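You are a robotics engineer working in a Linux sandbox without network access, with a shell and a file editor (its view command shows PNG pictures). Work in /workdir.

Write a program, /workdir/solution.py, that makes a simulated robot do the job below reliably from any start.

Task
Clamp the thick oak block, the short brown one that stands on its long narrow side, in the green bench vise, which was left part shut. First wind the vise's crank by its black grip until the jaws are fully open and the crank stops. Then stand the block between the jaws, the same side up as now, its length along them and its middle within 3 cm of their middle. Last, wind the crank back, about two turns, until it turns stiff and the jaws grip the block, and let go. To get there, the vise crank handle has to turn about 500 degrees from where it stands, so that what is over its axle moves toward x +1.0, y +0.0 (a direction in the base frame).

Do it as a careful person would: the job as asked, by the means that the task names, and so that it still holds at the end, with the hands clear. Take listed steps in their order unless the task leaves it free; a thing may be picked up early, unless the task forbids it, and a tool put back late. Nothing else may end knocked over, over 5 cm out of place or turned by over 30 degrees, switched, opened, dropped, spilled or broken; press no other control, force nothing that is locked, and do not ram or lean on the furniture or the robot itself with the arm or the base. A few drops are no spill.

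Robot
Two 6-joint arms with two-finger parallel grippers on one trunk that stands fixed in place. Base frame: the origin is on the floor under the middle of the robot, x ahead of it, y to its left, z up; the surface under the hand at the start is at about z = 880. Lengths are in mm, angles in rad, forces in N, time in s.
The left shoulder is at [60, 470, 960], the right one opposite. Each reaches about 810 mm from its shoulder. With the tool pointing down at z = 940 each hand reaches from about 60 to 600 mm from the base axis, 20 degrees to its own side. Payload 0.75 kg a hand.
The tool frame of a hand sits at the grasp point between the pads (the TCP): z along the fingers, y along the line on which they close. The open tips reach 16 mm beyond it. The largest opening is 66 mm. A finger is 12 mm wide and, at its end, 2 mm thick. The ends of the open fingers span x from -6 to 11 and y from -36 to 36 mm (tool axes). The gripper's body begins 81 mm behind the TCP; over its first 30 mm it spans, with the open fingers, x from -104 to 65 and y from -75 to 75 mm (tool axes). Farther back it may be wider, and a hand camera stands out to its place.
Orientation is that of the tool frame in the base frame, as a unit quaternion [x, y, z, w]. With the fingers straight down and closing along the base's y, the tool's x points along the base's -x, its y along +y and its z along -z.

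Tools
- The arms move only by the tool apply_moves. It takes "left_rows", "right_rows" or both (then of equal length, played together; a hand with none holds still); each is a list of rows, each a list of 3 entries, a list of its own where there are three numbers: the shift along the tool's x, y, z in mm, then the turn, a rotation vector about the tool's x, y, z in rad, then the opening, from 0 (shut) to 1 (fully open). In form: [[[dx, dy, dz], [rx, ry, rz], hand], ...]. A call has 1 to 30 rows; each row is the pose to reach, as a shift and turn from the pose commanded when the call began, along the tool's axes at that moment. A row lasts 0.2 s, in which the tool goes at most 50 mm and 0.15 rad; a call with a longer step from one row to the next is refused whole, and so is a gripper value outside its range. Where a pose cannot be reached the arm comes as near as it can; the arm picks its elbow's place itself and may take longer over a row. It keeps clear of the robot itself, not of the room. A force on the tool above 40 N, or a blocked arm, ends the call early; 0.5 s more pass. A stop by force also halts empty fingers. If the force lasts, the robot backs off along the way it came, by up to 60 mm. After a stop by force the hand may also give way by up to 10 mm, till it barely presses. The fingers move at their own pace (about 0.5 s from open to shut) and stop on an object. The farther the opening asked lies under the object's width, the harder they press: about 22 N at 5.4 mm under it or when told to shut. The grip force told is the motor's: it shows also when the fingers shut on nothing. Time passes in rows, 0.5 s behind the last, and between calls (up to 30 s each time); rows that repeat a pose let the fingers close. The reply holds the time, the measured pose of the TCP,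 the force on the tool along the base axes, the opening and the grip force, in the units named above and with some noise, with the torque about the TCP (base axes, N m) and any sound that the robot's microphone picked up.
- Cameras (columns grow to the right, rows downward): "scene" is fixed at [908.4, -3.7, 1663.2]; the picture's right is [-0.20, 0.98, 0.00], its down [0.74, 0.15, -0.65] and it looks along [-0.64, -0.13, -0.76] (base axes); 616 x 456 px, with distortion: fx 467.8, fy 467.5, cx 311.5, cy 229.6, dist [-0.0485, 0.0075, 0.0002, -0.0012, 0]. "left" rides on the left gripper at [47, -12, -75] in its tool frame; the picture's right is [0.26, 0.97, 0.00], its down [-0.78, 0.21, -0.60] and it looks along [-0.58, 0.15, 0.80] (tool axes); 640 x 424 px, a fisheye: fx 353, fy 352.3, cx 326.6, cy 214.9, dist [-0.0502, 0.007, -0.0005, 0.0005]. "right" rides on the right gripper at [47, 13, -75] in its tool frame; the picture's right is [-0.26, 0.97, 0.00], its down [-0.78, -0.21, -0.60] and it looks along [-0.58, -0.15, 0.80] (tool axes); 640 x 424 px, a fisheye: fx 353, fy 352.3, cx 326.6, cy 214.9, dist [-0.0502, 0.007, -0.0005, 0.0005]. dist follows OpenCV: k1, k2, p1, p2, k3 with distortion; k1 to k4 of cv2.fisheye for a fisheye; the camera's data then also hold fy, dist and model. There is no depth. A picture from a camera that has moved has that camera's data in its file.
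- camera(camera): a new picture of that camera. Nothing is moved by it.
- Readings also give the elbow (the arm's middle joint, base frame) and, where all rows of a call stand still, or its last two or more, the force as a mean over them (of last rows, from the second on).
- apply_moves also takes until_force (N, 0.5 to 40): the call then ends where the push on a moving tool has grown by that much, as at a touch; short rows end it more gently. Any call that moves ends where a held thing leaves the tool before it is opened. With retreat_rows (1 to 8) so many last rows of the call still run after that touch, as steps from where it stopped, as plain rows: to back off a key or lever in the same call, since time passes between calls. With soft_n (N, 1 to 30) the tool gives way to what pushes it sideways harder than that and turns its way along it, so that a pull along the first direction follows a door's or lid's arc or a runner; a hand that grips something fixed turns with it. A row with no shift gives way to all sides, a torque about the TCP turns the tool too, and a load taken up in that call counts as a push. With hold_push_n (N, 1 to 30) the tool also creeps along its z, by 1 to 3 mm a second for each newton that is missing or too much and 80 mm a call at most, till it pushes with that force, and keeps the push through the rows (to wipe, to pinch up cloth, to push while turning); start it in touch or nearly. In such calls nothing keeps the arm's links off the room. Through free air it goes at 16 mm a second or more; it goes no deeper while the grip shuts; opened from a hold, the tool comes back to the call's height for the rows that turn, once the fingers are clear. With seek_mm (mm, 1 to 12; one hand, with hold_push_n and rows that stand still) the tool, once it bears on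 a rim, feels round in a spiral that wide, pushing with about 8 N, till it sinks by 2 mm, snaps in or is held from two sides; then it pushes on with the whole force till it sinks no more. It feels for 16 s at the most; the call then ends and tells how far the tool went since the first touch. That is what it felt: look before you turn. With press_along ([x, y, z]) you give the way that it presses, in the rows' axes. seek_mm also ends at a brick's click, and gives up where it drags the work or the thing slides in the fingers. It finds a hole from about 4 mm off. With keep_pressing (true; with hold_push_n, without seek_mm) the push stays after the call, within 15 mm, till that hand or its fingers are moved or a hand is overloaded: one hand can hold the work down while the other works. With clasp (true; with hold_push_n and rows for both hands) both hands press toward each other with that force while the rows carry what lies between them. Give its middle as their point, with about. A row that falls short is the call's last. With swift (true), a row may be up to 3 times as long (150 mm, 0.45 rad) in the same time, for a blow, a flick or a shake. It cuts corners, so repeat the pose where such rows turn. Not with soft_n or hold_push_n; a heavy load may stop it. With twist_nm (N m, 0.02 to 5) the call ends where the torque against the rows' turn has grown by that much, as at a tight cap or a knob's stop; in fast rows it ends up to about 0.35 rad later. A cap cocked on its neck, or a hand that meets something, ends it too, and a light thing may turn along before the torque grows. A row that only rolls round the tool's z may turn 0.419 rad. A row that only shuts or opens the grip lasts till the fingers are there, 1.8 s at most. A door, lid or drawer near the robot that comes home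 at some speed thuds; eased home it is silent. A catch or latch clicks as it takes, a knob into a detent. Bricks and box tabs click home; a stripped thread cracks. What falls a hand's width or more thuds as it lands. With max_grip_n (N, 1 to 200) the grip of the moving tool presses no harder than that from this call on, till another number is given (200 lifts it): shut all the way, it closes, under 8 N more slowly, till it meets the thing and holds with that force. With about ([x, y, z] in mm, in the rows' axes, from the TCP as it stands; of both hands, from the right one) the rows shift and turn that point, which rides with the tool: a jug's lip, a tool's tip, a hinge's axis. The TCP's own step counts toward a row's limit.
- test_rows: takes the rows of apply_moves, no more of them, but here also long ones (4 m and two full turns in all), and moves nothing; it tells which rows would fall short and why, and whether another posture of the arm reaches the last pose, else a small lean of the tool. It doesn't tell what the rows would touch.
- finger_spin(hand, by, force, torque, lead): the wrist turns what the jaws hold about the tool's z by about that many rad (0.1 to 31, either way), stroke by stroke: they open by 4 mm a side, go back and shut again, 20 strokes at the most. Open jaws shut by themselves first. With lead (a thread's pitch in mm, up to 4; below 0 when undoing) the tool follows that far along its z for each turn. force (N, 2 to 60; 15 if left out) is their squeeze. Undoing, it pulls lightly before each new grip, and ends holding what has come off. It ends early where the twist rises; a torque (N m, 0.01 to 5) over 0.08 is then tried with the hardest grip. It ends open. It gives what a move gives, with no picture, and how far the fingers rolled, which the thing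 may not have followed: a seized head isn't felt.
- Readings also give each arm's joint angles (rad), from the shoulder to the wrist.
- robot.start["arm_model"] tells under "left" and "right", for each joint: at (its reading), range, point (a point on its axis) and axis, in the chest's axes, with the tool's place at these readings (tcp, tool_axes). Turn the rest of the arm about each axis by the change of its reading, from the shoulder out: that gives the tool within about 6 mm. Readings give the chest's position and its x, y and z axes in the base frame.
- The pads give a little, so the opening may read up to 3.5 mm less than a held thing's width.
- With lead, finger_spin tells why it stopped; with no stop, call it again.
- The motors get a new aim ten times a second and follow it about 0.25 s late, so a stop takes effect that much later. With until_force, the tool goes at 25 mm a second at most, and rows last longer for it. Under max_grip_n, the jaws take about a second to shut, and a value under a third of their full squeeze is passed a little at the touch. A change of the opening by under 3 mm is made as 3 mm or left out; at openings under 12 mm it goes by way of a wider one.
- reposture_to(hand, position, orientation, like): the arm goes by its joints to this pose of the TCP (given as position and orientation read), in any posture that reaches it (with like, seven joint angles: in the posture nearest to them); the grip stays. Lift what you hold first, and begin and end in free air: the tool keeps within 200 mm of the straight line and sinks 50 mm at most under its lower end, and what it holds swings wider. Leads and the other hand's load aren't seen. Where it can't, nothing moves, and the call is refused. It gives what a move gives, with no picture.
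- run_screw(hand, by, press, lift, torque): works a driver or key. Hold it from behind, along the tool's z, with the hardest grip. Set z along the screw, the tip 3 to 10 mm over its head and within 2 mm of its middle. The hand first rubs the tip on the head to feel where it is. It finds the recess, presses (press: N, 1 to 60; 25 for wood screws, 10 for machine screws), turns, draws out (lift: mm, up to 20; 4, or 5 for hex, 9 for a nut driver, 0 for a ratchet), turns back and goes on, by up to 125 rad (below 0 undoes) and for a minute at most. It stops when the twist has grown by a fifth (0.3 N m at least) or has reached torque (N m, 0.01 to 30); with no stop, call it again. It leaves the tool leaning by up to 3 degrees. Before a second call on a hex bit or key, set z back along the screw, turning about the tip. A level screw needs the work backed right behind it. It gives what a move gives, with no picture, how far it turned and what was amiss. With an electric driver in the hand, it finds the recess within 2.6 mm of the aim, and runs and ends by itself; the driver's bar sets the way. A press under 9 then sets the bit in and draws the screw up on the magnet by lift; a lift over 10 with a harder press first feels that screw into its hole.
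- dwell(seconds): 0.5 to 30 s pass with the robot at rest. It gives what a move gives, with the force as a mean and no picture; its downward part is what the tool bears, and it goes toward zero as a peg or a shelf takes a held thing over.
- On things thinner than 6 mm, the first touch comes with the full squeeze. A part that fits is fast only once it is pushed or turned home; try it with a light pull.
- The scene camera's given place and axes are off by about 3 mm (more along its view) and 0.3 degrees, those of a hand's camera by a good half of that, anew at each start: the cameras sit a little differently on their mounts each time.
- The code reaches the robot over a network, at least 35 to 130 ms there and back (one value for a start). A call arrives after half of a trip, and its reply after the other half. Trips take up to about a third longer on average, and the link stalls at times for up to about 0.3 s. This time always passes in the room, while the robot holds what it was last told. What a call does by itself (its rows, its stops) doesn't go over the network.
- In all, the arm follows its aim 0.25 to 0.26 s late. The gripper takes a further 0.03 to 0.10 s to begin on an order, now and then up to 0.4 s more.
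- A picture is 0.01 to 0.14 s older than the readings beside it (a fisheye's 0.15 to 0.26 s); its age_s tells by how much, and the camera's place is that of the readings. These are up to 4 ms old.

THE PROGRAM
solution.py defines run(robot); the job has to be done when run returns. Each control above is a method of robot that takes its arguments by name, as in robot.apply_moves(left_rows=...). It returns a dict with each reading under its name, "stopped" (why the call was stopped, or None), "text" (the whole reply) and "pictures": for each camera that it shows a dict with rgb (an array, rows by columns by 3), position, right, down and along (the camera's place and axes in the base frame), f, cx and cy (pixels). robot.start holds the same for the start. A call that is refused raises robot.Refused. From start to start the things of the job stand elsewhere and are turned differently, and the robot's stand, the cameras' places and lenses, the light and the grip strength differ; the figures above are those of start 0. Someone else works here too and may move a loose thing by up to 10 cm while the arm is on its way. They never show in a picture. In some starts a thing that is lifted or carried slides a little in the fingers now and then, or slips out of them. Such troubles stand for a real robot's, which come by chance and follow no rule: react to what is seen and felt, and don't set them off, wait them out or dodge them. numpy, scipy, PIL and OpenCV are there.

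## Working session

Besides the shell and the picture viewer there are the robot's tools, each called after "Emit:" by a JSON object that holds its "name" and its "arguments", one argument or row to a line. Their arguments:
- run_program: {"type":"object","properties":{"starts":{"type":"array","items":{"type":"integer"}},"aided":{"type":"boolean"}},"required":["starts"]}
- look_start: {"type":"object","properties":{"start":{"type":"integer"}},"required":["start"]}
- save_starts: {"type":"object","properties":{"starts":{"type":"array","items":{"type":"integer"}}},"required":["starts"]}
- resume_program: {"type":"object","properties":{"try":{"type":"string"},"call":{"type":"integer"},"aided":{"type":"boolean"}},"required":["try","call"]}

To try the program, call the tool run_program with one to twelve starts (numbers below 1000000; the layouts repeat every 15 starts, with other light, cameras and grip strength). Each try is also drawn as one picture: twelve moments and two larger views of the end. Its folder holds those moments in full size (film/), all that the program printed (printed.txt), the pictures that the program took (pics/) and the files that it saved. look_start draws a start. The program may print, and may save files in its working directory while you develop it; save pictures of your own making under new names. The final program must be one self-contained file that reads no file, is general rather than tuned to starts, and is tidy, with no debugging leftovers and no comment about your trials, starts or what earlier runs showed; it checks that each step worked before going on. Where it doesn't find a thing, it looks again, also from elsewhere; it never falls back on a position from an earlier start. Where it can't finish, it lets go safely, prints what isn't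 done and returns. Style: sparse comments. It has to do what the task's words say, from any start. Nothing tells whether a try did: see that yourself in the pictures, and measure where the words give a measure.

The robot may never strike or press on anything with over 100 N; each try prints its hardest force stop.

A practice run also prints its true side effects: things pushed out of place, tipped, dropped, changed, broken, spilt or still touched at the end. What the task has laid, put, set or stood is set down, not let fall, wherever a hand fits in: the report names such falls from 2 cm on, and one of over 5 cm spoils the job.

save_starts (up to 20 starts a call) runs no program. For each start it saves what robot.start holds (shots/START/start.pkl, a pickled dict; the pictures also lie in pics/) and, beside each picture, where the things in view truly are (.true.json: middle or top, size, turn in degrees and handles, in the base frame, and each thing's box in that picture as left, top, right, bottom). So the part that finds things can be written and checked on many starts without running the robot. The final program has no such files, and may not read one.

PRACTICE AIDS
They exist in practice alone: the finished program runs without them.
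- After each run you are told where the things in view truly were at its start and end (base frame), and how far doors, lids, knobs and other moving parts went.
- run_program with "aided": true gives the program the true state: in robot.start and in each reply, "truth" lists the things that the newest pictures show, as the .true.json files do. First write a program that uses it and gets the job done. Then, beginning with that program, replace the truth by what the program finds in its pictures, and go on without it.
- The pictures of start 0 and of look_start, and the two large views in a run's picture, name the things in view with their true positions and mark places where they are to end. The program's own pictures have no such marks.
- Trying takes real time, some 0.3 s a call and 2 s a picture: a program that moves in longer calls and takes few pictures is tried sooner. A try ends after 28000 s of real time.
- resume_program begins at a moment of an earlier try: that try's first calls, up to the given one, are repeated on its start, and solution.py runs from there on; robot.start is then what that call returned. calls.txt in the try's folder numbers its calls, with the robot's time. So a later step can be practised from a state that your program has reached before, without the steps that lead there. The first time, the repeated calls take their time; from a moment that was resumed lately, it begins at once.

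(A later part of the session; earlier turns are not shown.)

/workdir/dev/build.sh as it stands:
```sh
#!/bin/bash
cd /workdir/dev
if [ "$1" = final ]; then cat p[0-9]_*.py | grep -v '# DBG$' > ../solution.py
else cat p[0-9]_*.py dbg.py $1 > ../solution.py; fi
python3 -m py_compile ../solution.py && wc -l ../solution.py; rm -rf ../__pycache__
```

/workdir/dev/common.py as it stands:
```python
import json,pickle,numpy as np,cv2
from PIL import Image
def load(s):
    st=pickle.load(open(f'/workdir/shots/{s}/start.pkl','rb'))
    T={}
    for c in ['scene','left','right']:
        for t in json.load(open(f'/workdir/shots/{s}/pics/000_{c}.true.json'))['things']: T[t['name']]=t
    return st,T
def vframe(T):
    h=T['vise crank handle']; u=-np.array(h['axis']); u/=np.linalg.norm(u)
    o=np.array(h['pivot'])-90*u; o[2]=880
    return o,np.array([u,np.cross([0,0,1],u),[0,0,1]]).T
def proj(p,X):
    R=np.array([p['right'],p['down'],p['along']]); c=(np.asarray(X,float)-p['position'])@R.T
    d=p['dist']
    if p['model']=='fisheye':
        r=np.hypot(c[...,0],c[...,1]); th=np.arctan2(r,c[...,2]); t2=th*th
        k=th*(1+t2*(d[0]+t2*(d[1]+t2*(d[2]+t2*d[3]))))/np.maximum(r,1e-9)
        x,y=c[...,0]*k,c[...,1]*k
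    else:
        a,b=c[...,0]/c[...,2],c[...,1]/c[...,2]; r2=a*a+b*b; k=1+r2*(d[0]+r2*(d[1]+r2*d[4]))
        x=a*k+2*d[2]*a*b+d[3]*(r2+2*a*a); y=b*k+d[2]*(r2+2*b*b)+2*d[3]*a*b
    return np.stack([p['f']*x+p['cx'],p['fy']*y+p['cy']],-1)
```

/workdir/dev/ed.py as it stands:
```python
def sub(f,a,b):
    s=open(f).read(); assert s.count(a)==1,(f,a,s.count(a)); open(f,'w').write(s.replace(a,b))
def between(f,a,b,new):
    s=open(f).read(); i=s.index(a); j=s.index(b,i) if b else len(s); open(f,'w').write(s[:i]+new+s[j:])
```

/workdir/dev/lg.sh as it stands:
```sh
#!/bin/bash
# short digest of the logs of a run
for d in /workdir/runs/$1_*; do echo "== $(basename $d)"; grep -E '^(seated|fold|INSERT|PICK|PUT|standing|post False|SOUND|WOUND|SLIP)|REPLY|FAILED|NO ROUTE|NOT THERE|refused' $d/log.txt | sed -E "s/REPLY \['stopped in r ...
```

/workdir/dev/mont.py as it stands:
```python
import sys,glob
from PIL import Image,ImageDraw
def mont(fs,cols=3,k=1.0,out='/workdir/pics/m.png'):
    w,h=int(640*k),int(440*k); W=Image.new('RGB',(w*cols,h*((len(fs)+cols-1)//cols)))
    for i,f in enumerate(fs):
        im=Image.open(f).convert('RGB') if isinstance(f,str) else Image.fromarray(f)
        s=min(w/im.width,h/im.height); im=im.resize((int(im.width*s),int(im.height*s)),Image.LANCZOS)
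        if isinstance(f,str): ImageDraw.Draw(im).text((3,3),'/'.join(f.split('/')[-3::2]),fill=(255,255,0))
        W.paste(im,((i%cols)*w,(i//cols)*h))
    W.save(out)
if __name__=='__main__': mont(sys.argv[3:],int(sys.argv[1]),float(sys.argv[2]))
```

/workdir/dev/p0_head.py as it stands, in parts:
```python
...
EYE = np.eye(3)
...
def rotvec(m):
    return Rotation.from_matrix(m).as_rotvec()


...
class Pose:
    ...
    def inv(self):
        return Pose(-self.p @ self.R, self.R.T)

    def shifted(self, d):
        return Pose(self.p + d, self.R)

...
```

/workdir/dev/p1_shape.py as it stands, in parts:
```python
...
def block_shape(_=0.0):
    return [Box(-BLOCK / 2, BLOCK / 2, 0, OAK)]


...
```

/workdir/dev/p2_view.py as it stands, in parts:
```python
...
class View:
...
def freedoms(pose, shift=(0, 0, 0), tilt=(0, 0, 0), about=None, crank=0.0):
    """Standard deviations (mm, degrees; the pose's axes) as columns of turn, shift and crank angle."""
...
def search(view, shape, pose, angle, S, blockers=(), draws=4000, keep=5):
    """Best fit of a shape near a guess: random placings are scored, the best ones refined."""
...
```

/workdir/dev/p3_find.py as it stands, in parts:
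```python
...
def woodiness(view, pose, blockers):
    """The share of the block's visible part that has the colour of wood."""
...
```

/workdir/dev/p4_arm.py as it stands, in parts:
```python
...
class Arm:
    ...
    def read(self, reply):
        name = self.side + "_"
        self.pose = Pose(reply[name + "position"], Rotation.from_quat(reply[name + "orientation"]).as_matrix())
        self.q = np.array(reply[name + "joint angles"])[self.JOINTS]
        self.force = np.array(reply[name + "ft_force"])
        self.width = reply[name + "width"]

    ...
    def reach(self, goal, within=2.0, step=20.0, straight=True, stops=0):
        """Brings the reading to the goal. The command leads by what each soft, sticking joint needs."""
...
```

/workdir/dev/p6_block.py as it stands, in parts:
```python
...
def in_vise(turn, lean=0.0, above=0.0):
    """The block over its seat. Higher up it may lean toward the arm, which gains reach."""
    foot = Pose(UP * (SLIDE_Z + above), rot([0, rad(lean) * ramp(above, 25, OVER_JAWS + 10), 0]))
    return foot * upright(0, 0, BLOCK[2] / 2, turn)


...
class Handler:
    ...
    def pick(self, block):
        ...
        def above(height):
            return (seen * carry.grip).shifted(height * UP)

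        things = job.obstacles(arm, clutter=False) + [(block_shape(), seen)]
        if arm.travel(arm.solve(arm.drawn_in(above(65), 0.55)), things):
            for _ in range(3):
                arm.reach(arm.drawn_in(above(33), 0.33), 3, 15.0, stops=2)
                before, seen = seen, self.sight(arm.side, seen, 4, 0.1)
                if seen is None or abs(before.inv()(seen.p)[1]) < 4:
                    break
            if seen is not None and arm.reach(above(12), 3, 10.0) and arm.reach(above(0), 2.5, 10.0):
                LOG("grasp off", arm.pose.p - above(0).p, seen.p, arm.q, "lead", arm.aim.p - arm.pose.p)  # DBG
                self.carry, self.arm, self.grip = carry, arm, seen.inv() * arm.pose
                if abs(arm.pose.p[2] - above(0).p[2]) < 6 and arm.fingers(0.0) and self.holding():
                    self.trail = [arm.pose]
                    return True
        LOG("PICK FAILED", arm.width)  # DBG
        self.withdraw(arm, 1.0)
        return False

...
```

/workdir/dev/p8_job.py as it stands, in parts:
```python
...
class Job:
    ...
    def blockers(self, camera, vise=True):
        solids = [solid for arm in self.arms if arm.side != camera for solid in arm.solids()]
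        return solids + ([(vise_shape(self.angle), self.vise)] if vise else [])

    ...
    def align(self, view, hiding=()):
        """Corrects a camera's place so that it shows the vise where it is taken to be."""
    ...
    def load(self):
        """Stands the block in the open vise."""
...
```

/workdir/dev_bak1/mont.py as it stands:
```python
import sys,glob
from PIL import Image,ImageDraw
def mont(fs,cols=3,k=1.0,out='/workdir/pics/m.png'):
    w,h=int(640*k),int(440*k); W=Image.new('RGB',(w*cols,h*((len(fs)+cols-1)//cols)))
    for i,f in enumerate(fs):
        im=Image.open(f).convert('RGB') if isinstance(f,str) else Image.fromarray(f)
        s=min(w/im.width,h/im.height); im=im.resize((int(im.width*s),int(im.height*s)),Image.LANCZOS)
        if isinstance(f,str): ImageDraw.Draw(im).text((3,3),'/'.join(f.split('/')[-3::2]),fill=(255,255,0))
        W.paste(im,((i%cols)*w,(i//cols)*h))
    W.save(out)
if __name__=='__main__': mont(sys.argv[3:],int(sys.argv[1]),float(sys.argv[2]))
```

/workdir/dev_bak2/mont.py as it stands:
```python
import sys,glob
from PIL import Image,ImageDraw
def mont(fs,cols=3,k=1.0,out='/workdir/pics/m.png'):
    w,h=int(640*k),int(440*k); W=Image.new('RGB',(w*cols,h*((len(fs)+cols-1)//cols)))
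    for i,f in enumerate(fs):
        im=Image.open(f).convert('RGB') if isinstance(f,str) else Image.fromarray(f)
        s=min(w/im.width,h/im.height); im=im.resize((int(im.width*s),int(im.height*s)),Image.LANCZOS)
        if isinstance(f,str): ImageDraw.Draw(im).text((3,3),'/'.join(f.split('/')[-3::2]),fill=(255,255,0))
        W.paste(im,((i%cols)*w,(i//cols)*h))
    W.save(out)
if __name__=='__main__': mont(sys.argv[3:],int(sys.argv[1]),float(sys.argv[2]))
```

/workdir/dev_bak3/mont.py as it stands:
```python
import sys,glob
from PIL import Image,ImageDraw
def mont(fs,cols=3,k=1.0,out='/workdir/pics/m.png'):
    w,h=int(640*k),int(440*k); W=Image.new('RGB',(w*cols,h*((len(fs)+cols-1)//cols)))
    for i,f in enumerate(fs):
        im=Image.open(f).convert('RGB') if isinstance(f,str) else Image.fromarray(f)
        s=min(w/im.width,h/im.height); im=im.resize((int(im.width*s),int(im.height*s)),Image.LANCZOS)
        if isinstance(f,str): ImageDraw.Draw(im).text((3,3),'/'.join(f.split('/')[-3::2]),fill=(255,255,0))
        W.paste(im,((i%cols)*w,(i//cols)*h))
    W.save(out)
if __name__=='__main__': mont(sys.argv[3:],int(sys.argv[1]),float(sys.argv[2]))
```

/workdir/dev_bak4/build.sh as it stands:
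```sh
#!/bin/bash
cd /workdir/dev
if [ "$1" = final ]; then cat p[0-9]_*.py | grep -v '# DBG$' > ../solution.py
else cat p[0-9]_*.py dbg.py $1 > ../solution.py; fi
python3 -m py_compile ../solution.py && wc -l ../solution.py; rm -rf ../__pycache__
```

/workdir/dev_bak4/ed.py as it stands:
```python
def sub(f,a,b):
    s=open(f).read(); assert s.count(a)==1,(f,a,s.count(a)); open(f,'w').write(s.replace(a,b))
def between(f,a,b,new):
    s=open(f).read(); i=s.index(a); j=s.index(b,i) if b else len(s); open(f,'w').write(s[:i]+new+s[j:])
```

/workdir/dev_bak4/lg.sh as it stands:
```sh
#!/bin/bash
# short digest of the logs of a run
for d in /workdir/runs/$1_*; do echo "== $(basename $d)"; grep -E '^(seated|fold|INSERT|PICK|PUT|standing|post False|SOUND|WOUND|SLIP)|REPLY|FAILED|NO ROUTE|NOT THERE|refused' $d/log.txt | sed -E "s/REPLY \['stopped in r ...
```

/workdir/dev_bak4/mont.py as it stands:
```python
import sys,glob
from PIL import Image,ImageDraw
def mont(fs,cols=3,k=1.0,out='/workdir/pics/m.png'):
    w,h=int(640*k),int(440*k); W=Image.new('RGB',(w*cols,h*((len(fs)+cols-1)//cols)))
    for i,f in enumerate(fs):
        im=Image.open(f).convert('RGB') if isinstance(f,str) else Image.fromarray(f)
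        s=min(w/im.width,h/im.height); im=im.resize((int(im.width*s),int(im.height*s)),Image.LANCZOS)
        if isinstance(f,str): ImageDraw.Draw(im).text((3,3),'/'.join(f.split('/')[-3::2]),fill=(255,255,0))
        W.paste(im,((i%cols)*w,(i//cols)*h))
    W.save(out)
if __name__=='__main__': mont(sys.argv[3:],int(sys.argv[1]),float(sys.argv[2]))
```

```bash
cd /workdir/dev; grep -h '  block' ../runs/01[0-4]*/log.txt ../runs/009*/log.txt 2>/dev/null | cut -c1-150; ls ../runs
```

```text
  block 11 left s 30.4 m 0.49 c 1.87 n 86 wood 1.00 [678.1 294.7 920.1] [-0.2 -2.1 44.1] true [670.0, 298.0, 922.0] 45.0
  block 12 left s 32.5 m 0.46 c 0.34 n 96 wood 1.00 [676.7 297.8 924.1] [ 0.6 -1.7 42.8] true [670.0, 298.0, 922.0] 45.0
  block 9 right s 45.9 m 0.56 c 1.75 n 106 wood 1.00 [ 663.8 -183.4  913.5] [ 0.6  1.1 -2.6] true [663.0, -176.0, 922.0] 0.0
  block 10 right s 37.9 m 0.55 c 0.62 n 88 wood 1.00 [ 668.6 -181.1  916.1] [ 0.9  1.  -2.3] true [663.0, -176.0, 922.0] 0.0
  block 12 left s 42.9 m 0.44 c 1.45 n 140 wood 1.00 [608.1 260.5 920. ] [ 2.6 -1.9 42.9] true [602.0, 257.0, 922.0] 45.0
  block 13 left s 25.5 m 0.42 c 0.61 n 85 wood 1.00 [608.3 261.9 923.3] [ 3.2 -1.  43.1] true [602.0, 257.0, 922.0] 45.0
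  block 9 left s 48.8 m 0.52 c 2.00 n 124 wood 1.00 [664.3 288.5 912.8] [ 0.4  2.4 46. ] true [668.0, 282.0, 922.0] 45.0
  block 10 left s 27.0 m 0.40 c 0.32 n 98 wood 1.00 [662.3 286.4 918.8] [ 0.7  2.8 47.8] true [668.0, 282.0, 922.0] 45.0
  block 14 left s 49.1 m 0.52 c 2.08 n 123 wood 1.00 [665.2 287.7 913.8] [ 0.3  2.4 46. ] true [668.0, 282.0, 922.0] 45.0
  block 15 left s 27.6 m 0.39 c 0.26 n 102 wood 1.00 [665.9 289.6 916.9] [ 1.1  3.  47.7] true [668.0, 282.0, 922.0] 45.0
  block 14 right s 57.8 m 0.52 c 1.92 n 147 wood 1.00 [ 517.2 -378.3  922.5] [-4.3 -2.  -3.5] true [517.0, -362.0, 922.0] 0.0
  block 15 right s 21.6 m 0.44 c 0.67 n 70 wood 1.00 [ 518.  -365.6  921.6] [-3.5 -1.4 -1.3] true [517.0, -362.0, 922.0] 0.0
  block 16 right s 26.7 m 0.45 c 0.67 n 84 wood 1.00 [ 521.6 -366.9  921.3] [-3.6  1.  -2.2] true [517.0, -362.0, 922.0] 0.0
  block 13 left s 39.2 m 0.43 c 1.42 n 129 wood 1.00 [552.9 273.4 916.5] [ 0.8  2.3 47.9] true [560.0, 267.0, 922.0] 45.0
  block 14 left s 23.3 m 0.40 c 0.57 n 85 wood 1.00 [559.5 273.1 917.5] [ 0.3  2.9 47.9] true [560.0, 267.0, 922.0] 45.0
  block 15 left s 22.3 m 0.39 c 0.54 n 84 wood 1.00 [557.9 271.2 919.2] [ 1.1  2.  48.1] true [560.0, 267.0, 922.0] 45.0
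  block 47 left s 40.2 m 0.43 c 1.47 n 130 wood 1.00 [551.8 274.9 917.5] [ 0.8  2.3 48.1] true [559.0, 269.0, 922.0] 45.0
  block 48 left s 24.9 m 0.42 c 0.63 n 85 wood 1.00 [558.7 274.7 917.5] [ 0.3  3.2 47.9] true [559.0, 269.0, 922.0] 45.0
  block 49 left s 21.6 m 0.38 c 0.50 n 83 wood 1.00 [557.4 272.3 919.4] [ 0.9  2.3 48.1] true [559.0, 269.0, 922.0] 45.0
  block 81 left s 47.9 m 0.44 c 1.25 n 154 wood 1.00 [552.6 273.6 919. ] [ 1.   2.8 48.2] true [558.0, 270.0, 922.0] 45.0
  block 82 left s 36.2 m 0.55 c 0.83 n 85 wood 1.00 [552.7 272.3 919.6] [ 1.5  1.3 48.7] true [558.0, 270.0, 922.0] 45.0
  block 114 left s 52.9 m 0.48 c 1.29 n 150 wood 1.00 [548.6 273.1 919.1] [ 0.8  3.1 45. ] true [554.0, 271.0, 922.0] 42.0
  block 115 left s 37.8 m 0.57 c 0.90 n 84 wood 1.00 [550.2 274.7 920.7] [ 1.   2.8 45.3] true [554.0, 271.0, 922.0] 42.0
  block 149 left s 52.5 m 0.48 c 1.32 n 148 wood 1.00 [550.2 274.3 919. ] [ 0.9  3.  45. ] true [556.0, 272.0, 922.0] 42.0
  block 150 left s 38.0 m 0.57 c 0.88 n 84 wood 1.00 [551.8 275.6 921. ] [ 0.8  2.9 45. ] true [556.0, 272.0, 922.0] 42.0
  block 182 left s 54.8 m 0.49 c 1.37 n 150 wood 1.00 [548.6 277.8 919.3] [ 0.8  2.9 44.8] true [554.0, 275.0, 922.0] 42.0
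  block 183 left s 39.4 m 0.59 c 0.90 n 84 wood 1.00 [549.7 279.3 920.8] [ 1.  3. 45.] true [554.0, 275.0, 922.0] 42.0
  block 215 left s 54.1 m 0.48 c 1.35 n 151 wood 1.00 [545.6 281.9 920.1] [ 0.7  3.3 44.4] true [551.0, 279.0, 922.0] 41.0
  block 216 left s 38.8 m 0.59 c 0.88 n 84 wood 1.00 [545.5 281.5 920.3] [ 1.2  2.1 44.8] true [551.0, 279.0, 922.0] 41.0
  block 246 left s 55.5 m 0.49 c 1.39 n 154 wood 1.00 [544.2 284.  919.5] [ 0.9  3.  44.6] true [549.0, 282.0, 922.0] 42.0
  block 247 left s 39.5 m 0.60 c 0.88 n 83 wood 1.00 [544.9 284.5 920.4] [ 1.2  2.2 44.9] true [549.0, 282.0, 922.0] 42.0
  block 10 left s 62.3 m 0.56 c 1.34 n 146 wood 1.00 [555.1 270.  916.5] [ 0.6  2.9 47.9] true [560.0, 267.0, 922.0] 45.0
  block 11 left s 49.6 m 0.70 c 0.90 n 85 wood 1.00 [555.7 269.  916.2] [ 1.   2.2 48.2] true [560.0, 267.0, 922.0] 45.0
  block 13 left s 62.2 m 0.56 c 1.36 n 145 wood 1.00 [555.1 269.2 916.6] [ 0.6  2.6 48. ] true [560.0, 267.0, 922.0] 45.0
  block 14 left s 50.6 m 0.72 c 0.90 n 85 wood 1.00 [555.2 269.  915.4] [ 1.1  2.3 48.2] true [560.0, 267.0, 922.0] 45.0
  block 9 right s 45.9 m 0.53 c 1.80 n 115 wood 1.00 [ 679.7 -245.   918.5] [-0.2 -1.2 -0.7] true [674.0, -245.0, 922.0] 0.0
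  block 10 right s 34.5 m 0.55 c 0.64 n 81 wood 1.00 [ 677.5 -242.5  920.7] [-0.2 -1.5  0.4] true [674.0, -245.0, 922.0] 0.0
  block 10 right s 46.4 m 0.53 c 1.74 n 117 wood 1.00 [ 676.5 -258.9  917.3] [   1.6   -4.2 -177.1] true [673.0, -257.0, 922.0] 0.0
  block 11 right s 22.3 m 0.39 c 0.40 n 85 wood 1.00 [ 681.1 -259.   920.5] [  -0.5   -5.5 -177.4] true [673.0, -257.0, 922.0] 0.0
  block 13 right s 46.8 m 0.53 c 1.81 n 117 wood 1.00 [ 676.6 -257.9  917. ] [   1.5   -4.  -177. ] true [673.0, -257.0, 922.0] 0.0
  block 14 right s 27.1 m 0.43 c 0.48 n 87 wood 1.00 [ 676.3 -259.1  920.6] [   1.6   -6.1 -176.4] true [673.0, -257.0, 922.0] 0.0
  block 9 right s 62.8 m 0.48 c 1.93 n 176 wood 1.00 [ 602.  -230.5  916.2] [-0.3  0.9  2.4] true [602.0, -231.0, 922.0] 0.0
  block 10 right s 35.7 m 0.56 c 0.75 n 82 wood 1.00 [ 602.8 -233.9  917. ] [-0.9  1.2  2.2] true [602.0, -231.0, 922.0] 0.0
  block 12 right s 52.0 m 0.62 c 1.01 n 105 wood 1.00 [ 532.5 -334.2  918.2] [0.6 0.6 1.1] true [534.0, -333.0, 922.0] 0.0
  block 13 right s 35.9 m 0.56 c 0.87 n 82 wood 1.00 [ 535.1 -334.5  917.1] [-0.6 -0.3  2.1] true [534.0, -333.0, 922.0] 0.0
  block 9 right s 48.3 m 0.55 c 1.82 n 113 wood 1.00 [ 639.8 -209.7  917.7] [  -0.5    1.3 -179.6] true [638.0, -211.0, 922.0] 0.0
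  block 10 right s 39.9 m 0.60 c 0.69 n 83 wood 1.00 [ 639.9 -213.6  919.5] [  0.2  -0.5 179.9] true [638.0, -211.0, 922.0] 0.0
  block 11 left s 50.7 m 0.49 c 1.86 n 141 wood 1.00 [606.5 259.  919.2] [ 2.4 -1.6 42.8] true [602.0, 257.0, 922.0] 45.0
  block 12 left s 31.9 m 0.50 c 0.68 n 85 wood 1.00 [606.4 258.3 925.4] [ 3.5 -2.2 42.8] true [602.0, 257.0, 922.0] 45.0
  block 9 right s 44.7 m 0.52 c 1.64 n 113 wood 1.00 [ 667.1 -279.2  919. ] [-0.6 -0.9 -1.9] true [664.0, -274.0, 922.0] 0.0
  block 10 right s 25.6 m 0.43 c 0.45 n 86 wood 1.00 [ 675.8 -276.5  929.6] [-1.8 -3.6 -2.3] true [664.0, -274.0, 922.0] 0.0
  block 11 left s 51.2 m 0.49 c 1.86 n 140 wood 1.00 [607.3 259.1 919.8] [ 2.3 -1.9 42.7] true [602.0, 257.0, 922.0] 45.0
  block 12 left s 32.3 m 0.50 c 0.69 n 85 wood 1.00 [606.6 258.3 925.6] [ 3.3 -2.2 42.8] true [602.0, 257.0, 922.0] 45.0
002_start0
003_start0
003_start1
004_start0
004_start1
005_start0
006_start1
007_start0
008_start1
008_start13
008_start14
008_start3
009_start14
011_start2
011_start4
012_start1
012_start10
012_start11
012_start14
012_start3
012_start4
013_start19
013_start20
013_start21
013_start22
013_start23
013_start24
013_start26
013_start27
014_start26
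```

```bash
cd /workdir/dev; python3 mont.py 3 0.66 ../runs/013_start19/o010_left.jpg ../runs/013_start19/o011_left.jpg ../runs/013_start21/o010_right.jpg ../runs/013_start21/o011_right.jpg ../runs/013_start27/o009_right.jpg ../runs/013_start27/o010_right.jpg
```

```text
(no output)
```

View /workdir/pics/m.png

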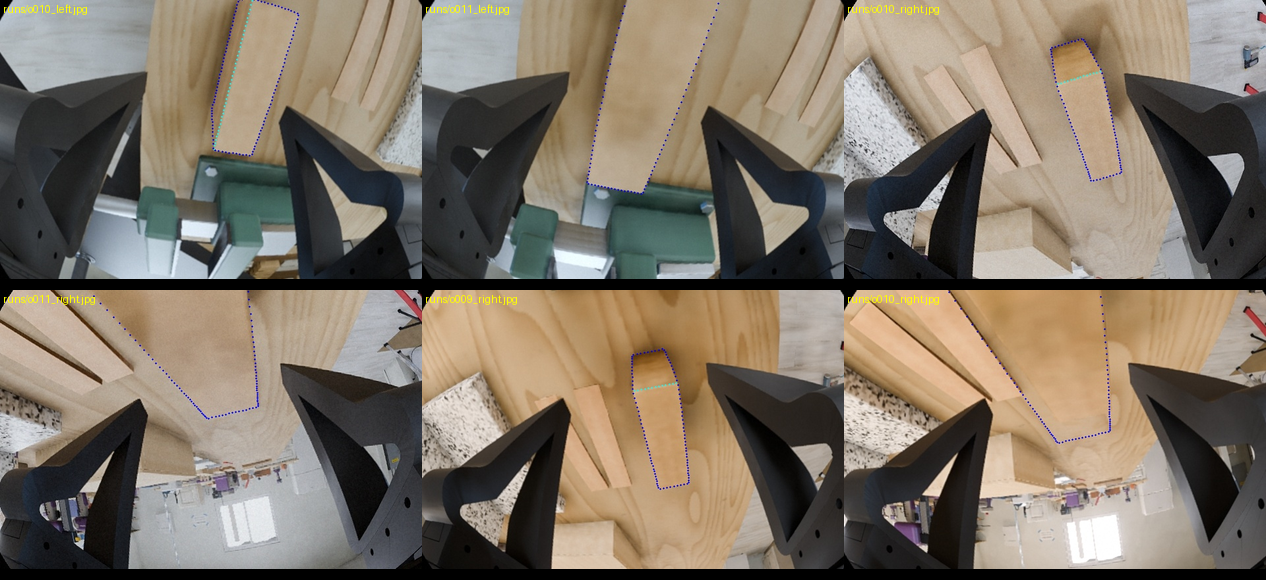

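```bash
cd /workdir/dev; python3 - <<'E'
from ed import *
sub('p6_block.py',"arm.reach(above(12), 3, 10.0) and arm.reach(above(0), 2.5, 10.0)","arm.reach(above(14), 6, 10.0) and arm.reach(above(0), 3.5, 10.0)")
sub('p6_block.py',"above(0).p[2]) < 6 and","above(0).p[2]) < 6.5 and")
E
./build.sh
```

```text
1468 ../solution.py
```

Emit:
{"name": "run_program", "arguments": {
  "starts": [41]
}}

```text
start 41: the program ran to its end; ended at 511 s after 299 calls; force stops 0; side effects: none; picture: runs/015_start41/film.png
truly, at the start (base frame, mm): vise crank handle middle [295.0, 211.0, 925.0], turned to 500.0 degrees (shut 0.0, open 2880.0); oak corner block middle [602.0, 257.0, 922.0], turned 45.0 degrees; vise sliding jaw middle [385.0, 138.0, 960.0], slid to 8.3 (shut 0.0, open 48.0)
truly, at the end (base frame, mm): vise crank handle middle [301.0, 212.0, 958.0], turned to 742.6 degrees (shut 0.0, open 2880.0); oak corner block middle [404.0, 119.0, 1003.0], turned 45.0 degrees; vise sliding jaw middle [388.0, 135.0, 960.0], slid to 12.4 (shut 0.0, open 48.0)
truly, parts that move: vise crank handle turns from 0 (shut) to 2880 (open) degrees: 500 at the start, -0 to 742.6 on the way, 742.6 at the end; vise sliding jaw slides from 0 (shut) to 48 (open) mm: 8.3 at the start, 0 to 12.4 on the way, 12.4 at the end
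Not done: the pictures do not show the block in the middle of the jaws
```

```bash
cd /workdir/dev; ./lg.sh 015; tail -8 ../runs/015_start41/log.txt | cut -c1-240; ls ../runs/015_start41/o0*.jpg | tail -4
```

```text
== 015_start41
WOUND 1.33|seated [-1.2  1.8  2.6]|standing [ 1.3 -0.5 -0.1]|left NO ROUTE [ 1.8  0.   2.2 -0.9  1.4  1.1] [-0.   0.6  2.3  1.1  1.7 -1.3]|  TAKE FAILED (20, (1.6415598935045193)) 65.9|WOUND 742.34|standing [ 0.1  1.1 -3.1]|
    sent 757 done 738.9 lead 18.3 push 35 F 38 [ 8.3 36.9  5.5] 16.2 [15.1 18.9  6.7] 0.0 [ 0.6 -1.1  1.3] None
  sight 37 m 0.37 n 262 grip 18.72 ang 742.3 (was 738.9) true None err [ 3.5 -5.7 -2.4] [ 3.5 -3.1 -2.7]
WOUND 742.34
  align 38 left m 0.45 n 140 ang 743 [17.3 -5.9  3. ] [ 2.2 -3.3 -1.8]
  held 38 left m 0.60 c 1.21 n 86 w 0.92 rel [  0.1   1.1 119.4] [ -0.4 -12.1  -0.5] true None None sd [2.4 0.6 0.6] [0.5 0.8 1.7] moved [-0.9 -0.7 -3.1]
  align 39 scene m 0.50 n 142 ang 741 [ 0.  -1.7 -2. ] [-0.   0.1 -0. ]
  held 39 scene m 0.27 c -0.24 n 49 w 1.00 rel [  2.1   1.3 119.9] [ -0.4 -11.8  -0.8] true None None sd [1.  0.4 0.3] [0.4 0.8 0.9] moved [-1.5  1.3  0.5]
standing [ 0.1  1.1 -3.1]
../runs/015_start41/o036_left.jpg
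../runs/015_start41/o037_left.jpg
../runs/015_start41/o038_left.jpg
../runs/015_start41/o039_scene.jpg
```

```bash
cd /workdir/dev; python3 mont.py 2 1.0 ../runs/015_start41/o038_left.jpg ../runs/015_start41/o039_scene.jpg
```

```text
(no output)
```

View /workdir/pics/m.png

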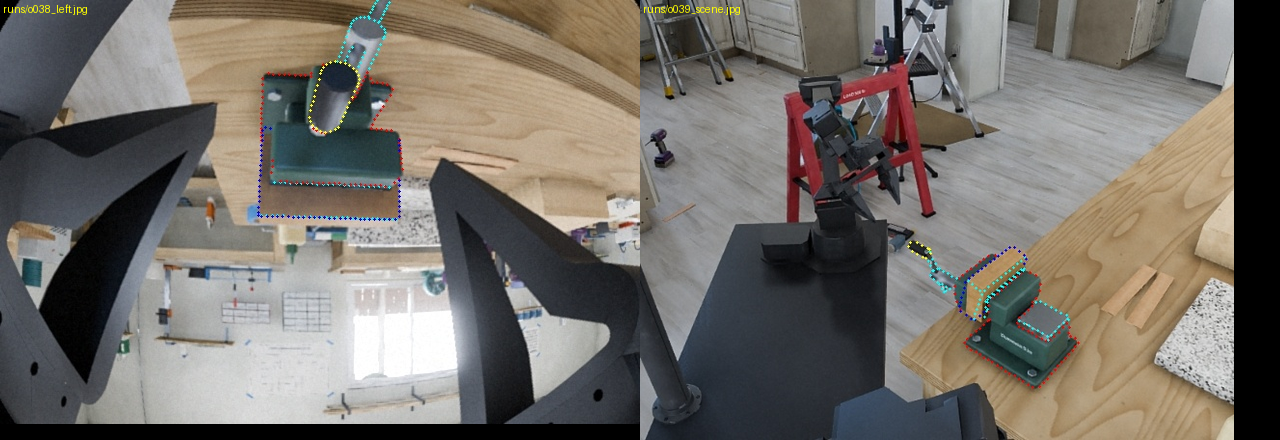

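```bash
cd /workdir/dev; cat > t24.py <<'E'
from dv import *
import re
class Rb: pass
def setup(run,f):
    s=int(run.split('start')[1]); st,T=load(s if s<40 else s%15); rb=Rb(); rb.start=st; j=Job(rb)
    k=pickle.load(open(f,'rb')); j.vise=Pose(*k['vise']); j.angle=k['angle']
    for a in j.arms: p,R,q,w=k['arms'][a.side]; a.pose=Pose(p,R); a.q=q
    cam=f[:-4].split('_')[-1]
    return j,View(k['reply']['pictures'][cam],cam)
import builtins
LOG=lambda *a:None
DBG_ALIGN=lambda *a:None
if __name__=='__main__':
  for run in sys.argv[1:]:
    L=open(run+'/log.txt').read().split('\n'); pos=[]; 
    for i,l in enumerate(L):
        if l.startswith('standing'): pos+=[int(m.split()[1]) for m in L[i-4:i] if m.startswith('  align')]
    c=[int(l.split()[1]) for l in L if l.startswith('  cand')][0]
    for n,tag in [(n,'FULL ') for n in pos]+[(n,'empty') for n in (c,c-1,c-2)]:
        f=glob.glob(run+'/k%03d_*.pkl'%n)[0]; j,view=setup(run,f)
        seat=j.vise*in_vise(np.pi/2).shifted(EYE[0]*(-6 if j.angle>10 else 0)); bl=j.blockers(view.camera)
        ok=j.align(view,[(block_shape(),seat)])
        fit=search(view,block_shape,seat,0.0,freedoms(seat,(15,4,3),(1,1.5,2)),bl)
        print(run[-11:],tag,n,view.camera,ok,'m %.2f c %.2f n %d w %.2f'%(fit.match,fit.cover,fit.count,woodiness(view,fit.pose,bl)),seat.inv()(fit.pose.p),np.degrees(rotvec(seat.R.T@fit.pose.R)),flush=True)
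E
(OMP_NUM_THREADS=1 python3 t24.py ../runs/015* ../runs/014* ../runs/013_start{19,20,21,22} > a.txt 2>&1 &  OMP_NUM_THREADS=1 python3 t24.py ../runs/013_start{23,24,27} ../runs/012_start{1,10,11,14,3} > b.txt 2>&1; wait); sleep 5; cat a.txt b.txt | sort -k2,2 -k4,4 -s
```

```text
  align 0 right m 0.44 n 247 ang 1 [ 3.1 -4.9  4.6] [ 1.   0.5 -0.5]
  align 0 scene m 0.49 n 87 ang 1 [ 0.1 -1.6 -1.6] [-0.   0.1 -0. ]
  align 0 left m 0.45 n 142 ang 743 [16.6 -5.3  3.6] [ 2.3 -3.3 -1.8]
  align 0 scene m 0.50 n 133 ang 741 [-0.1 -1.9 -2. ] [-0.   0.1 -0. ]
  align 0 scene m 0.49 n 151 ang 1 [ 0.1 -1.9 -1.4] [-0.   0.1 -0.1]
  align 0 left m 0.37 n 241 ang 1 [ 5.3 -3.1 -4.6] [ 3.2 -3.2 -2.4]
  align 0 left m 0.37 n 230 ang 38 [ 10.9 -13.2   7.9] [ 2.7 -3.4 -2.7]
  align 0 right m 0.49 n 256 ang 0 [-0.9 -2.9  4.1] [1.1 0.5 0.2]
  align 0 scene m 0.41 n 145 ang 1 [-0.7 -0.  -1.7] [0. 0. 0.]
  align 0 left m 0.38 n 154 ang 743 [ 13.5 -11.9  10. ] [ 2.1 -3.5 -1.5]
  align 0 scene m 0.45 n 129 ang 742 [ 0.4 -0.5 -1.6] [0.1 0.  0.1]
  align 0 scene m 0.44 n 145 ang 1 [-0.5 -0.5 -2. ] [0.1 0.  0.1]
  align 0 left m 0.36 n 245 ang 0 [ 2.4 -6.6 -4. ] [ 3.2 -3.3 -2.3]
  align 0 left m 0.30 n 252 ang 37 [  7.1 -16.5  10.3] [ 2.3 -3.6 -2.4]
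  align 0 right m 0.37 n 275 ang 2 [-1.2  3.7 -6.4] [-0.7  2.  -1.4]
  align 0 scene m 0.46 n 159 ang 2 [ 0.4  0.6 -0.6] [0. 0. 0.]
  align 0 scene m 0.44 n 165 ang 2 [-0.1 -0.3 -2.3] [0. 0. 0.]
  align 0 left m 0.35 n 242 ang 2 [  9.   20.9 -17.5] [-0.3  3.7  3.1]
  align 0 left m 0.34 n 254 ang 24 [ 19.1  29.7 -16.1] [0.8 2.2 3.9]
  align 0 left m 0.36 n 215 ang 1 [14.   7.4 -6.1] [0.8 0.2 0.3]
  align 0 scene m 0.42 n 163 ang -0 [ 0.  -0.2 -0.2] [-0.1 -0.  -0. ]
  align 0 scene m 0.44 n 163 ang -0 [ 0.2 -0.7 -0. ] [-0.  0.  0.]
  align 0 left m 0.66 n 157 ang 0 [13.6 -4.7 -6.2] [ 1.2 -0.1  0.8]
  align 0 left m 0.54 n 193 ang 38 [ 9.4 -3.8 -9.3] [1.7 0.2 0.8]
  align 0 left m 0.38 n 318 ang -2 [ 0.5 -5.9  2.9] [-1.1 -0.3 -0.9]
  align 0 scene m 0.36 n 148 ang -2 [-0.1 -0.4 -2.2] [-0. -0. -0.]
  align 0 scene m 0.35 n 148 ang -2 [-0.1 -0.3 -2.3] [-0. -0. -0.]
  align 0 left m 0.62 n 135 ang 0 [-10.9  -3.4  -0.2] [ 0.3 -0.2 -1.2]
  align 0 left m 0.36 n 181 ang 31 [-11.2  -5.2   2.9] [ 0.5  0.2 -1.1]
  align 0 left m 0.37 n 306 ang -0 [-2.9 -7.6  1. ] [-3.8  1.7  2.8]
  align 0 scene m 0.40 n 164 ang -3 [ 0.7 -0.1  0. ] [ 0.  0. -0.]
  align 0 scene m 0.44 n 166 ang -2 [0.6 0.2 0.2] [ 0.  0. -0.]
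  align 0 left m 0.70 n 132 ang -0 [-18.3  -4.5   2.7] [-0.5  4.6  0.2]
  align 0 left m 0.54 n 183 ang 17 [-14.8  -5.1   1.5] [-0.5  4.8  0.2]
  align 0 left m 0.45 n 174 ang 1 [  5.7   9.  -13.4] [0.7 2.6 1.4]
  align 0 scene m 0.45 n 134 ang 0 [-1.  -0.1 -3.6] [-0. -0. -0.]
  align 0 scene m 0.46 n 175 ang 1 [ 0.   0.3 -1.1] [-0. -0. -0.]
  align 0 left m 0.65 n 145 ang -0 [24.5 -0.3 -0.8] [0.  1.2 2.6]
  align 0 left m 0.49 n 181 ang 39 [24.8  2.9 -7.4] [0.8 1.6 2.7]
  align 0 left m 0.41 n 255 ang -0 [-17.2   6.5 -18.3] [-1.   4.2 -0.2]
  align 0 scene m 0.45 n 140 ang 0 [-0.6 -0.1 -4.3] [-0. -0.  0.]
  align 0 scene m 0.46 n 145 ang 0 [-0.8  0.3 -4.2] [-0. -0.  0.]
  align 0 left m 0.71 n 140 ang -0 [14.  3. 23.] [-3.   1.9  2.8]
  align 0 left m 0.53 n 177 ang 36 [20.6  8.2 17.3] [-2.2  1.9  3.8]
  align 0 left m 0.42 n 267 ang -1 [-6.  -3.4 -6.2] [ 1.4 -0.9 -2.1]
  align 0 scene m 0.37 n 180 ang -0 [-1.1 -0.9 -4.4] [ 0. -0.  0.]
  align 0 scene m 0.36 n 182 ang -0 [-0.9 -1.1 -3.9] [ 0. -0.  0.]
  align 0 left m 0.60 n 137 ang -0 [-0.  -4.4 -7.6] [ 0.8 -1.6 -0.9]
  align 0 left m 0.41 n 186 ang 34 [-3.4 -4.7 -8.8] [ 1.9 -0.6 -1.4]
  align 0 right m 0.40 n 216 ang -1 [-8.4 -2.8 -5.6] [ 0.1 -2.1  2.9]
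  align 0 scene m 0.51 n 25 ang -0 [ 0.2  0.7 -0.5] [0. 0. 0.]
  align 0 left m 0.38 n 188 ang 742 [ -2.8 -22.3   6.3] [-0.5 -1.4 -2.4]
  align 0 scene m 0.34 n 75 ang 743 [-1.1  1.1 -1.2] [0. 0. 0.]
  align 0 scene m 0.38 n 123 ang -0 [ 0.2 -0.  -0.4] [-0. -0. -0.]
  align 0 left m 0.38 n 281 ang 0 [ 3.5 -8.6  3.5] [ 0.6 -2.2 -1.6]
  align 0 left m 0.37 n 277 ang 27 [ -5.4 -18.6   0.3] [ 1. -1. -3.]
  align 0 left m 0.39 n 267 ang -0 [-12.7   0.7 -14.6] [ 1.7  0.6 -1.1]
  align 0 scene m 0.40 n 156 ang -0 [ 0.2 -0.6 -2.2] [ 0. -0.  0.]
  align 0 left m 0.44 n 85 ang 743 [-23.5  -1.1 -22.8] [ 3.1  0.6 -1.8]
  align 0 scene m 0.40 n 128 ang 740 [ 0.2 -1.  -2.2] [ 0. -0.  0.]
  align 0 scene m 0.42 n 152 ang -0 [-0.1 -0.7 -2.1] [ 0. -0.  0.]
  align 0 left m 0.68 n 136 ang -0 [-19.   -2.3 -16.6] [ 2.6  0.4 -0.7]
  align 0 left m 0.51 n 186 ang 29 [-23.3  -4.  -17.7] [ 2.7  0.7 -1.4]
  align 0 right m 0.47 n 238 ang 1 [ 5.9 12.   2.6] [ 0.7  0.8 -0.5]
  align 0 scene m 0.48 n 98 ang 1 [ 0.3 -2.4 -4.5] [-0.1  0.  -0. ]
  align 0 left m 0.42 n 128 ang 743 [21.6 -6.5 12.2] [ 1.6 -3.3 -1.9]
  align 0 scene m 0.51 n 133 ang 742 [-0.1 -1.2 -6. ] [-0.1  0.  -0. ]
  align 0 scene m 0.51 n 155 ang 1 [ 0.1 -0.9 -5.9] [-0.1  0.  -0.1]
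  align 0 left m 0.31 n 253 ang 1 [ 9.9  7.5 -4.5] [ 3.4 -3.2 -2.4]
  align 0 left m 0.33 n 236 ang 37 [14.5 -3.2  7.2] [ 2.9 -3.2 -2.7]
  align 0 right m 0.44 n 290 ang 0 [-10.7  -4.2  11.2] [ 0.8  5.5 -0.9]
  align 0 scene m 0.43 n 95 ang 1 [ 0.8 -0.1 -0.5] [ 0.  0. -0.]
  align 0 left m 0.57 n 92 ang 741 [  0.7   2.1 -15.6] [-0.2  2.9  0.8]
  align 0 scene m 0.50 n 145 ang 742 [ 0.5  1.6 -1.3] [ 0.  0. -0.]
  align 0 scene m 0.48 n 169 ang -0 [ 0.8  1.6 -1.1] [ 0.   0.1 -0. ]
  align 0 left m 0.65 n 156 ang 0 [ 17.7  16.5 -10.2] [0.2 2.4 2.8]
  align 0 left m 0.60 n 141 ang 22 [  6.3   7.8 -15.7] [-0.   3.3  1.5]
  align 0 left m 0.40 n 208 ang 0 [ -8.6 -12.5  -1.6] [-2.2  2.4  0.4]
  align 0 scene m 0.50 n 112 ang -1 [ 0.4  0.1 -0.7] [ 0.   0.  -0.1]
  align 0 left m 0.57 n 85 ang 739 [-6.3 -8.4  7.6] [-1.1  2.1 -0. ]
  align 0 scene m 0.54 n 80 ang 739 [ 0.3  0.2 -0.9] [ 0.  0. -0.]
  align 0 scene m 0.55 n 89 ang -1 [ 0.3  0.2 -0.5] [ 0.   0.  -0.1]
  align 0 left m 0.66 n 134 ang -0 [-7.8 -8.3  7.4] [-0.9  2.6 -0.1]
  align 0 left m 0.39 n 170 ang 29 [-2.6 -9.3  7.4] [-1.   2.5  0.5]
015_start41 FULL  38 left True m 0.51 c 1.08 n 82 w 0.81 [0.8 0.6 0.9] [ 0.5  0.4 -0. ]
014_start26 FULL  38 left True m 0.53 c 2.03 n 100 w 0.81 [ 4.5  1.5 -0.5] [0.5 0.6 0.7]
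013_start20 FULL  21 left True m 0.50 c 1.96 n 95 w 0.94 [-3.5  2.8 -0.6] [ 0.3  0.1 -0.5]
013_start21 FULL  29 left True m 0.46 c 1.66 n 107 w 1.00 [3.3 2.6 0. ] [ 0.5 -0.1  0.9]
013_start22 FULL  21 left True m 0.54 c 1.99 n 100 w 0.94 [-1.4  1.3 -1.2] [ 0.1  0.4 -0.6]
013_start23 FULL  26 left True m 0.53 c 2.16 n 125 w 0.92 [ 4.   2.9 -1.4] [ 0.3  0.6 -0.1]
013_start24 FULL  21 left True m 0.54 c 2.19 n 101 w 0.94 [-2.4  2.  -1.1] [0.2 0.3 0.4]
013_start27 FULL  21 left True m 0.47 c 1.98 n 109 w 1.00 [ 4.1 -0.9  0.2] [ 0.3  0.2 -0.2]
/012_start1 FULL  38 left True m 0.45 c 2.00 n 98 w 0.94 [-1.7  2.8 -0.7] [0.6 0.8 1.9]
012_start10 FULL  21 left True m 0.52 c 1.98 n 109 w 0.86 [-0.9 -1.6  0.7] [0.4 0.5 0.8]
012_start10 FULL  32 left True m 0.43 c 0.29 n 60 w 0.40 [-1.6  0.6  1.1] [-0.  -0.2  0.2]
012_start11 FULL  46 left True m 0.58 c 1.93 n 95 w 0.70 [1.  1.4 0.3] [-2.2  0.4  2.5]
012_start14 FULL  54 left True m 0.45 c 0.36 n 63 w 0.80 [0.2 1.9 0.6] [ 0.  -0.4  0.3]
/012_start3 FULL  27 left True m 0.50 c 2.01 n 129 w 0.94 [ 3.7  2.7 -0.8] [ 0.6  0.3 -1.8]
/012_start3 FULL  46 left True m 0.43 c 0.29 n 59 w 0.73 [3.7 1.4 0.8] [ 0.  -0.4  0.3]
015_start41 FULL  23 right True m 0.56 c 2.04 n 102 w 1.00 [-0.6 -1.3 -0.1] [-0.8 -0.4 -1.3]
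014_start26 FULL  23 right True m 0.52 c 2.28 n 109 w 1.00 [ 3.5 -1.3  0. ] [-1.2 -0.6  1. ]
013_start19 FULL  29 right True m 0.53 c 2.10 n 122 w 0.98 [-1.6 -4.1 -0.6] [-0.9  0.1  1.5]
/012_start1 FULL  23 right True m 0.50 c 2.17 n 104 w 1.00 [-2.9 -1.  -0.3] [-0.8 -0.7  0. ]
012_start11 FULL  24 right True m 0.55 c 2.07 n 97 w 1.00 [-0.3 -3.  -0.5] [-0.8  0.2  0.7]
012_start14 FULL  42 right True m 0.56 c 2.10 n 108 w 1.00 [ 0.7 -1.9 -0.7] [-1.2  0.  -0.6]
015_start41 FULL  24 scene True m 0.51 c 1.00 n 31 w 1.00 [ 1.1 -0.   0.1] [-0.1 -0.5 -1.3]
015_start41 FULL  39 scene True m 0.54 c 1.64 n 47 w 1.00 [-0.   0.5 -0.3] [-0.1  0.   0. ]
014_start26 FULL  24 scene True m 0.65 c 2.27 n 35 w 1.00 [ 3.6 -0.1  0. ] [ 0.2 -0.1  0.5]
014_start26 FULL  39 scene True m 0.64 c 2.32 n 39 w 1.00 [ 3.7 -0.3 -0.1] [0.2 0.1 0.4]
013_start19 FULL  30 scene True m 0.51 c 1.75 n 37 w 1.00 [-0.4 -3.1  0.4] [-0.2  0.1  0.8]
013_start20 FULL  22 scene True m 0.62 c 2.13 n 44 w 0.98 [-2.5  1.3 -0.1] [ 0.1 -0.3 -0.2]
013_start21 FULL  30 scene True m 0.60 c 2.09 n 42 w 0.97 [ 3.   0.8 -0. ] [0.2 0.  1.3]
013_start22 FULL  22 scene True m 0.68 c 2.16 n 47 w 1.00 [ 0.3  0.5 -0.3] [ 0.9 -0.4  0.7]
013_start23 FULL  27 scene True m 0.56 c 1.35 n 20 w 1.00 [ 6.   1.6 -0.1] [-0.1 -0.1  0. ]
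013_start24 FULL  22 scene True m 0.46 c 1.51 n 36 w 0.98 [ 0.1  0.1 -0.1] [-0.2 -0.1  0.2]
013_start27 FULL  22 scene True m 0.57 c 1.76 n 53 w 1.00 [ 4.9 -1.7 -0.5] [ 0.1 -0.3  0.3]
/012_start1 FULL  24 scene False m 0.42 c 0.71 n 16 w 1.00 [-0.5 -0.7 -0.5] [ 0.1  0.  -0.2]
/012_start1 FULL  39 scene True m 0.55 c 1.72 n 40 w 0.98 [-1.1  1.2  0.4] [-0.   0.  -0.3]
012_start10 FULL  22 scene True m 0.65 c 2.28 n 36 w 1.00 [-0.1 -1.6 -0.3] [ 0.1 -0.2  1. ]
012_start10 FULL  33 scene True m 0.68 c 2.31 n 40 w 1.00 [-0.5  0.2 -0.3] [0.1 0.1 0.2]
012_start11 FULL  25 scene True m 0.53 c 1.14 n 36 w 1.00 [ 1.1 -1.6  0.2] [-0.1 -0.5  0.7]
012_start11 FULL  47 scene True m 0.56 c 1.78 n 47 w 1.00 [ 0.1  0.4 -0.5] [ 0.1 -0.4  0.2]
012_start14 FULL  43 scene True m 0.49 c 1.27 n 35 w 1.00 [ 1.7 -1.3  0.2] [-0.3 -0.5 -0.4]
012_start14 FULL  55 scene True m 0.58 c 1.85 n 47 w 1.00 [ 1.5  1.  -0.4] [-0.1  0.  -0. ]
/012_start3 FULL  28 scene True m 0.00 c 0.00 n 0 w 1.00 [0. 0. 0.] [0. 0. 0.]
/012_start3 FULL  47 scene True m 0.00 c 0.00 n 0 w 0.00 [0. 0. 0.] [0. 0. 0.]
015_start41 empty 9 left True m 0.13 c -0.43 n 100 w 0.22 [-2.4  0.3  1.2] [ 0.   0.1 -0. ]
015_start41 empty 8 left True m 0.09 c -0.52 n 69 w 0.00 [-10.4  -0.1  -0. ] [ 0.  -0.2 -0.1]
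014_start26 empty 9 left True m 0.17 c -0.31 n 87 w 0.33 [ 0.  -1.1 -3.3] [-0.3  0.8 -0.1]
014_start26 empty 8 left True m 0.06 c -0.55 n 62 w 0.00 [-12.4  -0.   -0.9] [ 0.  -0.4 -0.1]
013_start19 empty 8 left True m 0.12 c -0.68 n 91 w 0.00 [-1.   0.2  2.4] [ 0.3  0.4 -0. ]
013_start19 empty 7 left True m 0.08 c -0.54 n 66 w 0.00 [-10.6  -0.1   0. ] [-0.   1.  -0.1]
013_start20 empty 7 left True m 0.22 c -0.30 n 53 w 0.06 [26.8  0.1 -1.9] [0.1 0.2 0. ]
013_start20 empty 6 left True m 0.07 c -0.85 n 83 w 0.00 [ 9.8 -0.8  4.7] [0.2 1.4 0. ]
013_start21 empty 8 left True m 0.13 c -0.40 n 64 w 0.00 [24.4 -0.5  0.1] [-0.   0.1  0. ]
013_start21 empty 7 left True m 0.07 c -0.82 n 84 w 0.00 [-1.  -0.3  4.8] [-0.2  1.7  0.1]
013_start22 empty 7 left True m 0.20 c -0.13 n 63 w 0.29 [18.5  2.  -2.2] [ 0.1 -0.   0.4]
013_start22 empty 6 left True m 0.09 c -0.16 n 70 w 0.00 [ 5.4  0.8 -8.2] [ 0.2  0.5 -0.4]
013_start23 empty 10 left True m 0.22 c -0.25 n 57 w 0.10 [26.7  0.3 -2.6] [0.1 0.2 0.1]
013_start23 empty 9 left True m 0.09 c -0.76 n 79 w 0.00 [-2.7 -0.1  5.1] [-0.2  0.5  0. ]
013_start24 empty 7 left True m 0.21 c -0.28 n 57 w 0.05 [26.6  0.4 -2.8] [0.1 0.3 0.1]
013_start24 empty 6 left True m 0.07 c -0.84 n 84 w 0.00 [ 0.9 -0.3  4.6] [-0.2  1.5  0.1]
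013_start27 empty 7 left True m 0.24 c -0.19 n 57 w 0.10 [30.  -0.9  0.6] [-0.1 -0.1  0.1]
013_start27 empty 6 left True m 0.06 c -0.89 n 81 w 0.00 [-0.9 -0.2  3.5] [-0.1 -0.3 -0. ]
/012_start1 empty 9 left True m 0.15 c -0.45 n 99 w 0.25 [-8.8  0.8  0.7] [0.4 0.4 0.1]
/012_start1 empty 8 left True m 0.16 c -0.58 n 104 w 0.06 [ -3.1  -1.1 -12.9] [ 0.5  1.3 -0.1]
012_start10 empty 7 left True m 0.25 c -0.20 n 53 w 0.12 [24.9 -0.4 -0.5] [ 0. -0. -0.]
012_start10 empty 6 left True m 0.01 c -0.76 n 67 w 0.00 [ 2.6 -0.  -0. ] [0. 0. 0.]
012_start11 empty 10 left True m 0.15 c -0.06 n 99 w 0.20 [-15.9  -0.3  -2.3] [ 0.1  0.7 -0.2]
012_start11 empty 9 left True m 0.10 c -0.49 n 69 w 0.00 [-10.1  -0.1   0.1] [-0.   0.5 -0.1]
012_start14 empty 7 left True m 0.19 c -0.31 n 62 w 0.05 [25.1  0.1 -4.6] [0.1 0.4 0. ]
012_start14 empty 6 left True m 0.02 c -0.69 n 68 w 0.00 [-8.2  0.  -0.3] [ 0.   0.1 -0. ]
/012_start3 empty 10 left True m 0.18 c -0.34 n 60 w 0.00 [22.7  0.  -1.5] [0.  0.1 0. ]
/012_start3 empty 9 left True m 0.07 c -0.86 n 82 w 0.00 [-0.  -0.2  5.5] [-0.2  0.3  0. ]
015_start41 empty 10 scene True m 0.13 c -0.67 n 44 w 0.54 [-14.8   0.5   0.3] [-0. -0.  0.]
014_start26 empty 10 scene True m 0.18 c -0.36 n 39 w 0.42 [11.4 -2.   0.3] [-0.   0.1  0.6]
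013_start19 empty 9 scene True m 0.16 c -0.75 n 46 w 0.62 [-3.4  2.8 -0.6] [-0.  -0.1 -0.3]
013_start20 empty 8 scene True m 0.12 c -0.59 n 48 w 0.27 [ 7.1 -6.6 -1.6] [-0.  -0.4  1.6]
013_start21 empty 9 scene True m 0.11 c -0.69 n 42 w 0.19 [ 5.1 -3.2  0.1] [-0.   0.5  1.1]
013_start22 empty 8 scene True m 0.14 c -0.61 n 48 w 0.56 [14.8 -0.7  0.5] [ 0.1  0.  -0.2]
013_start23 empty 11 scene True m 0.22 c -0.32 n 42 w 0.70 [30.8  3.3  0.2] [-0.1 -0.3 -0.3]
013_start24 empty 8 scene True m 0.18 c -0.18 n 46 w 0.51 [15.   1.4 -0. ] [-0.1  0.3  0. ]
013_start27 empty 8 scene True m 0.18 c -0.81 n 59 w 0.48 [-15.2  -8.7  -3.3] [ 0.3 -0.  -0.2]
/012_start1 empty 10 scene True m 0.08 c -1.04 n 40 w 0.33 [-6.9 -1.  -0.4] [ 0.   0.1 -0.2]
012_start10 empty 8 scene True m 0.21 c -0.25 n 39 w 0.54 [14.1 -2.3  0.2] [-0.1  0.   0.4]
012_start11 empty 11 scene True m 0.18 c -0.22 n 49 w 0.65 [12.3  7.2 -3.2] [-0.   0.  -0.1]
012_start14 empty 8 scene True m 0.13 c -0.61 n 42 w 0.65 [-15.1   4.4  -0.9] [-0.1  0.2  0.7]
/012_start3 empty 11 scene True m 0.00 c 0.00 n 0 w 0.00 [0. 0. 0.] [0. 0. 0.]
```

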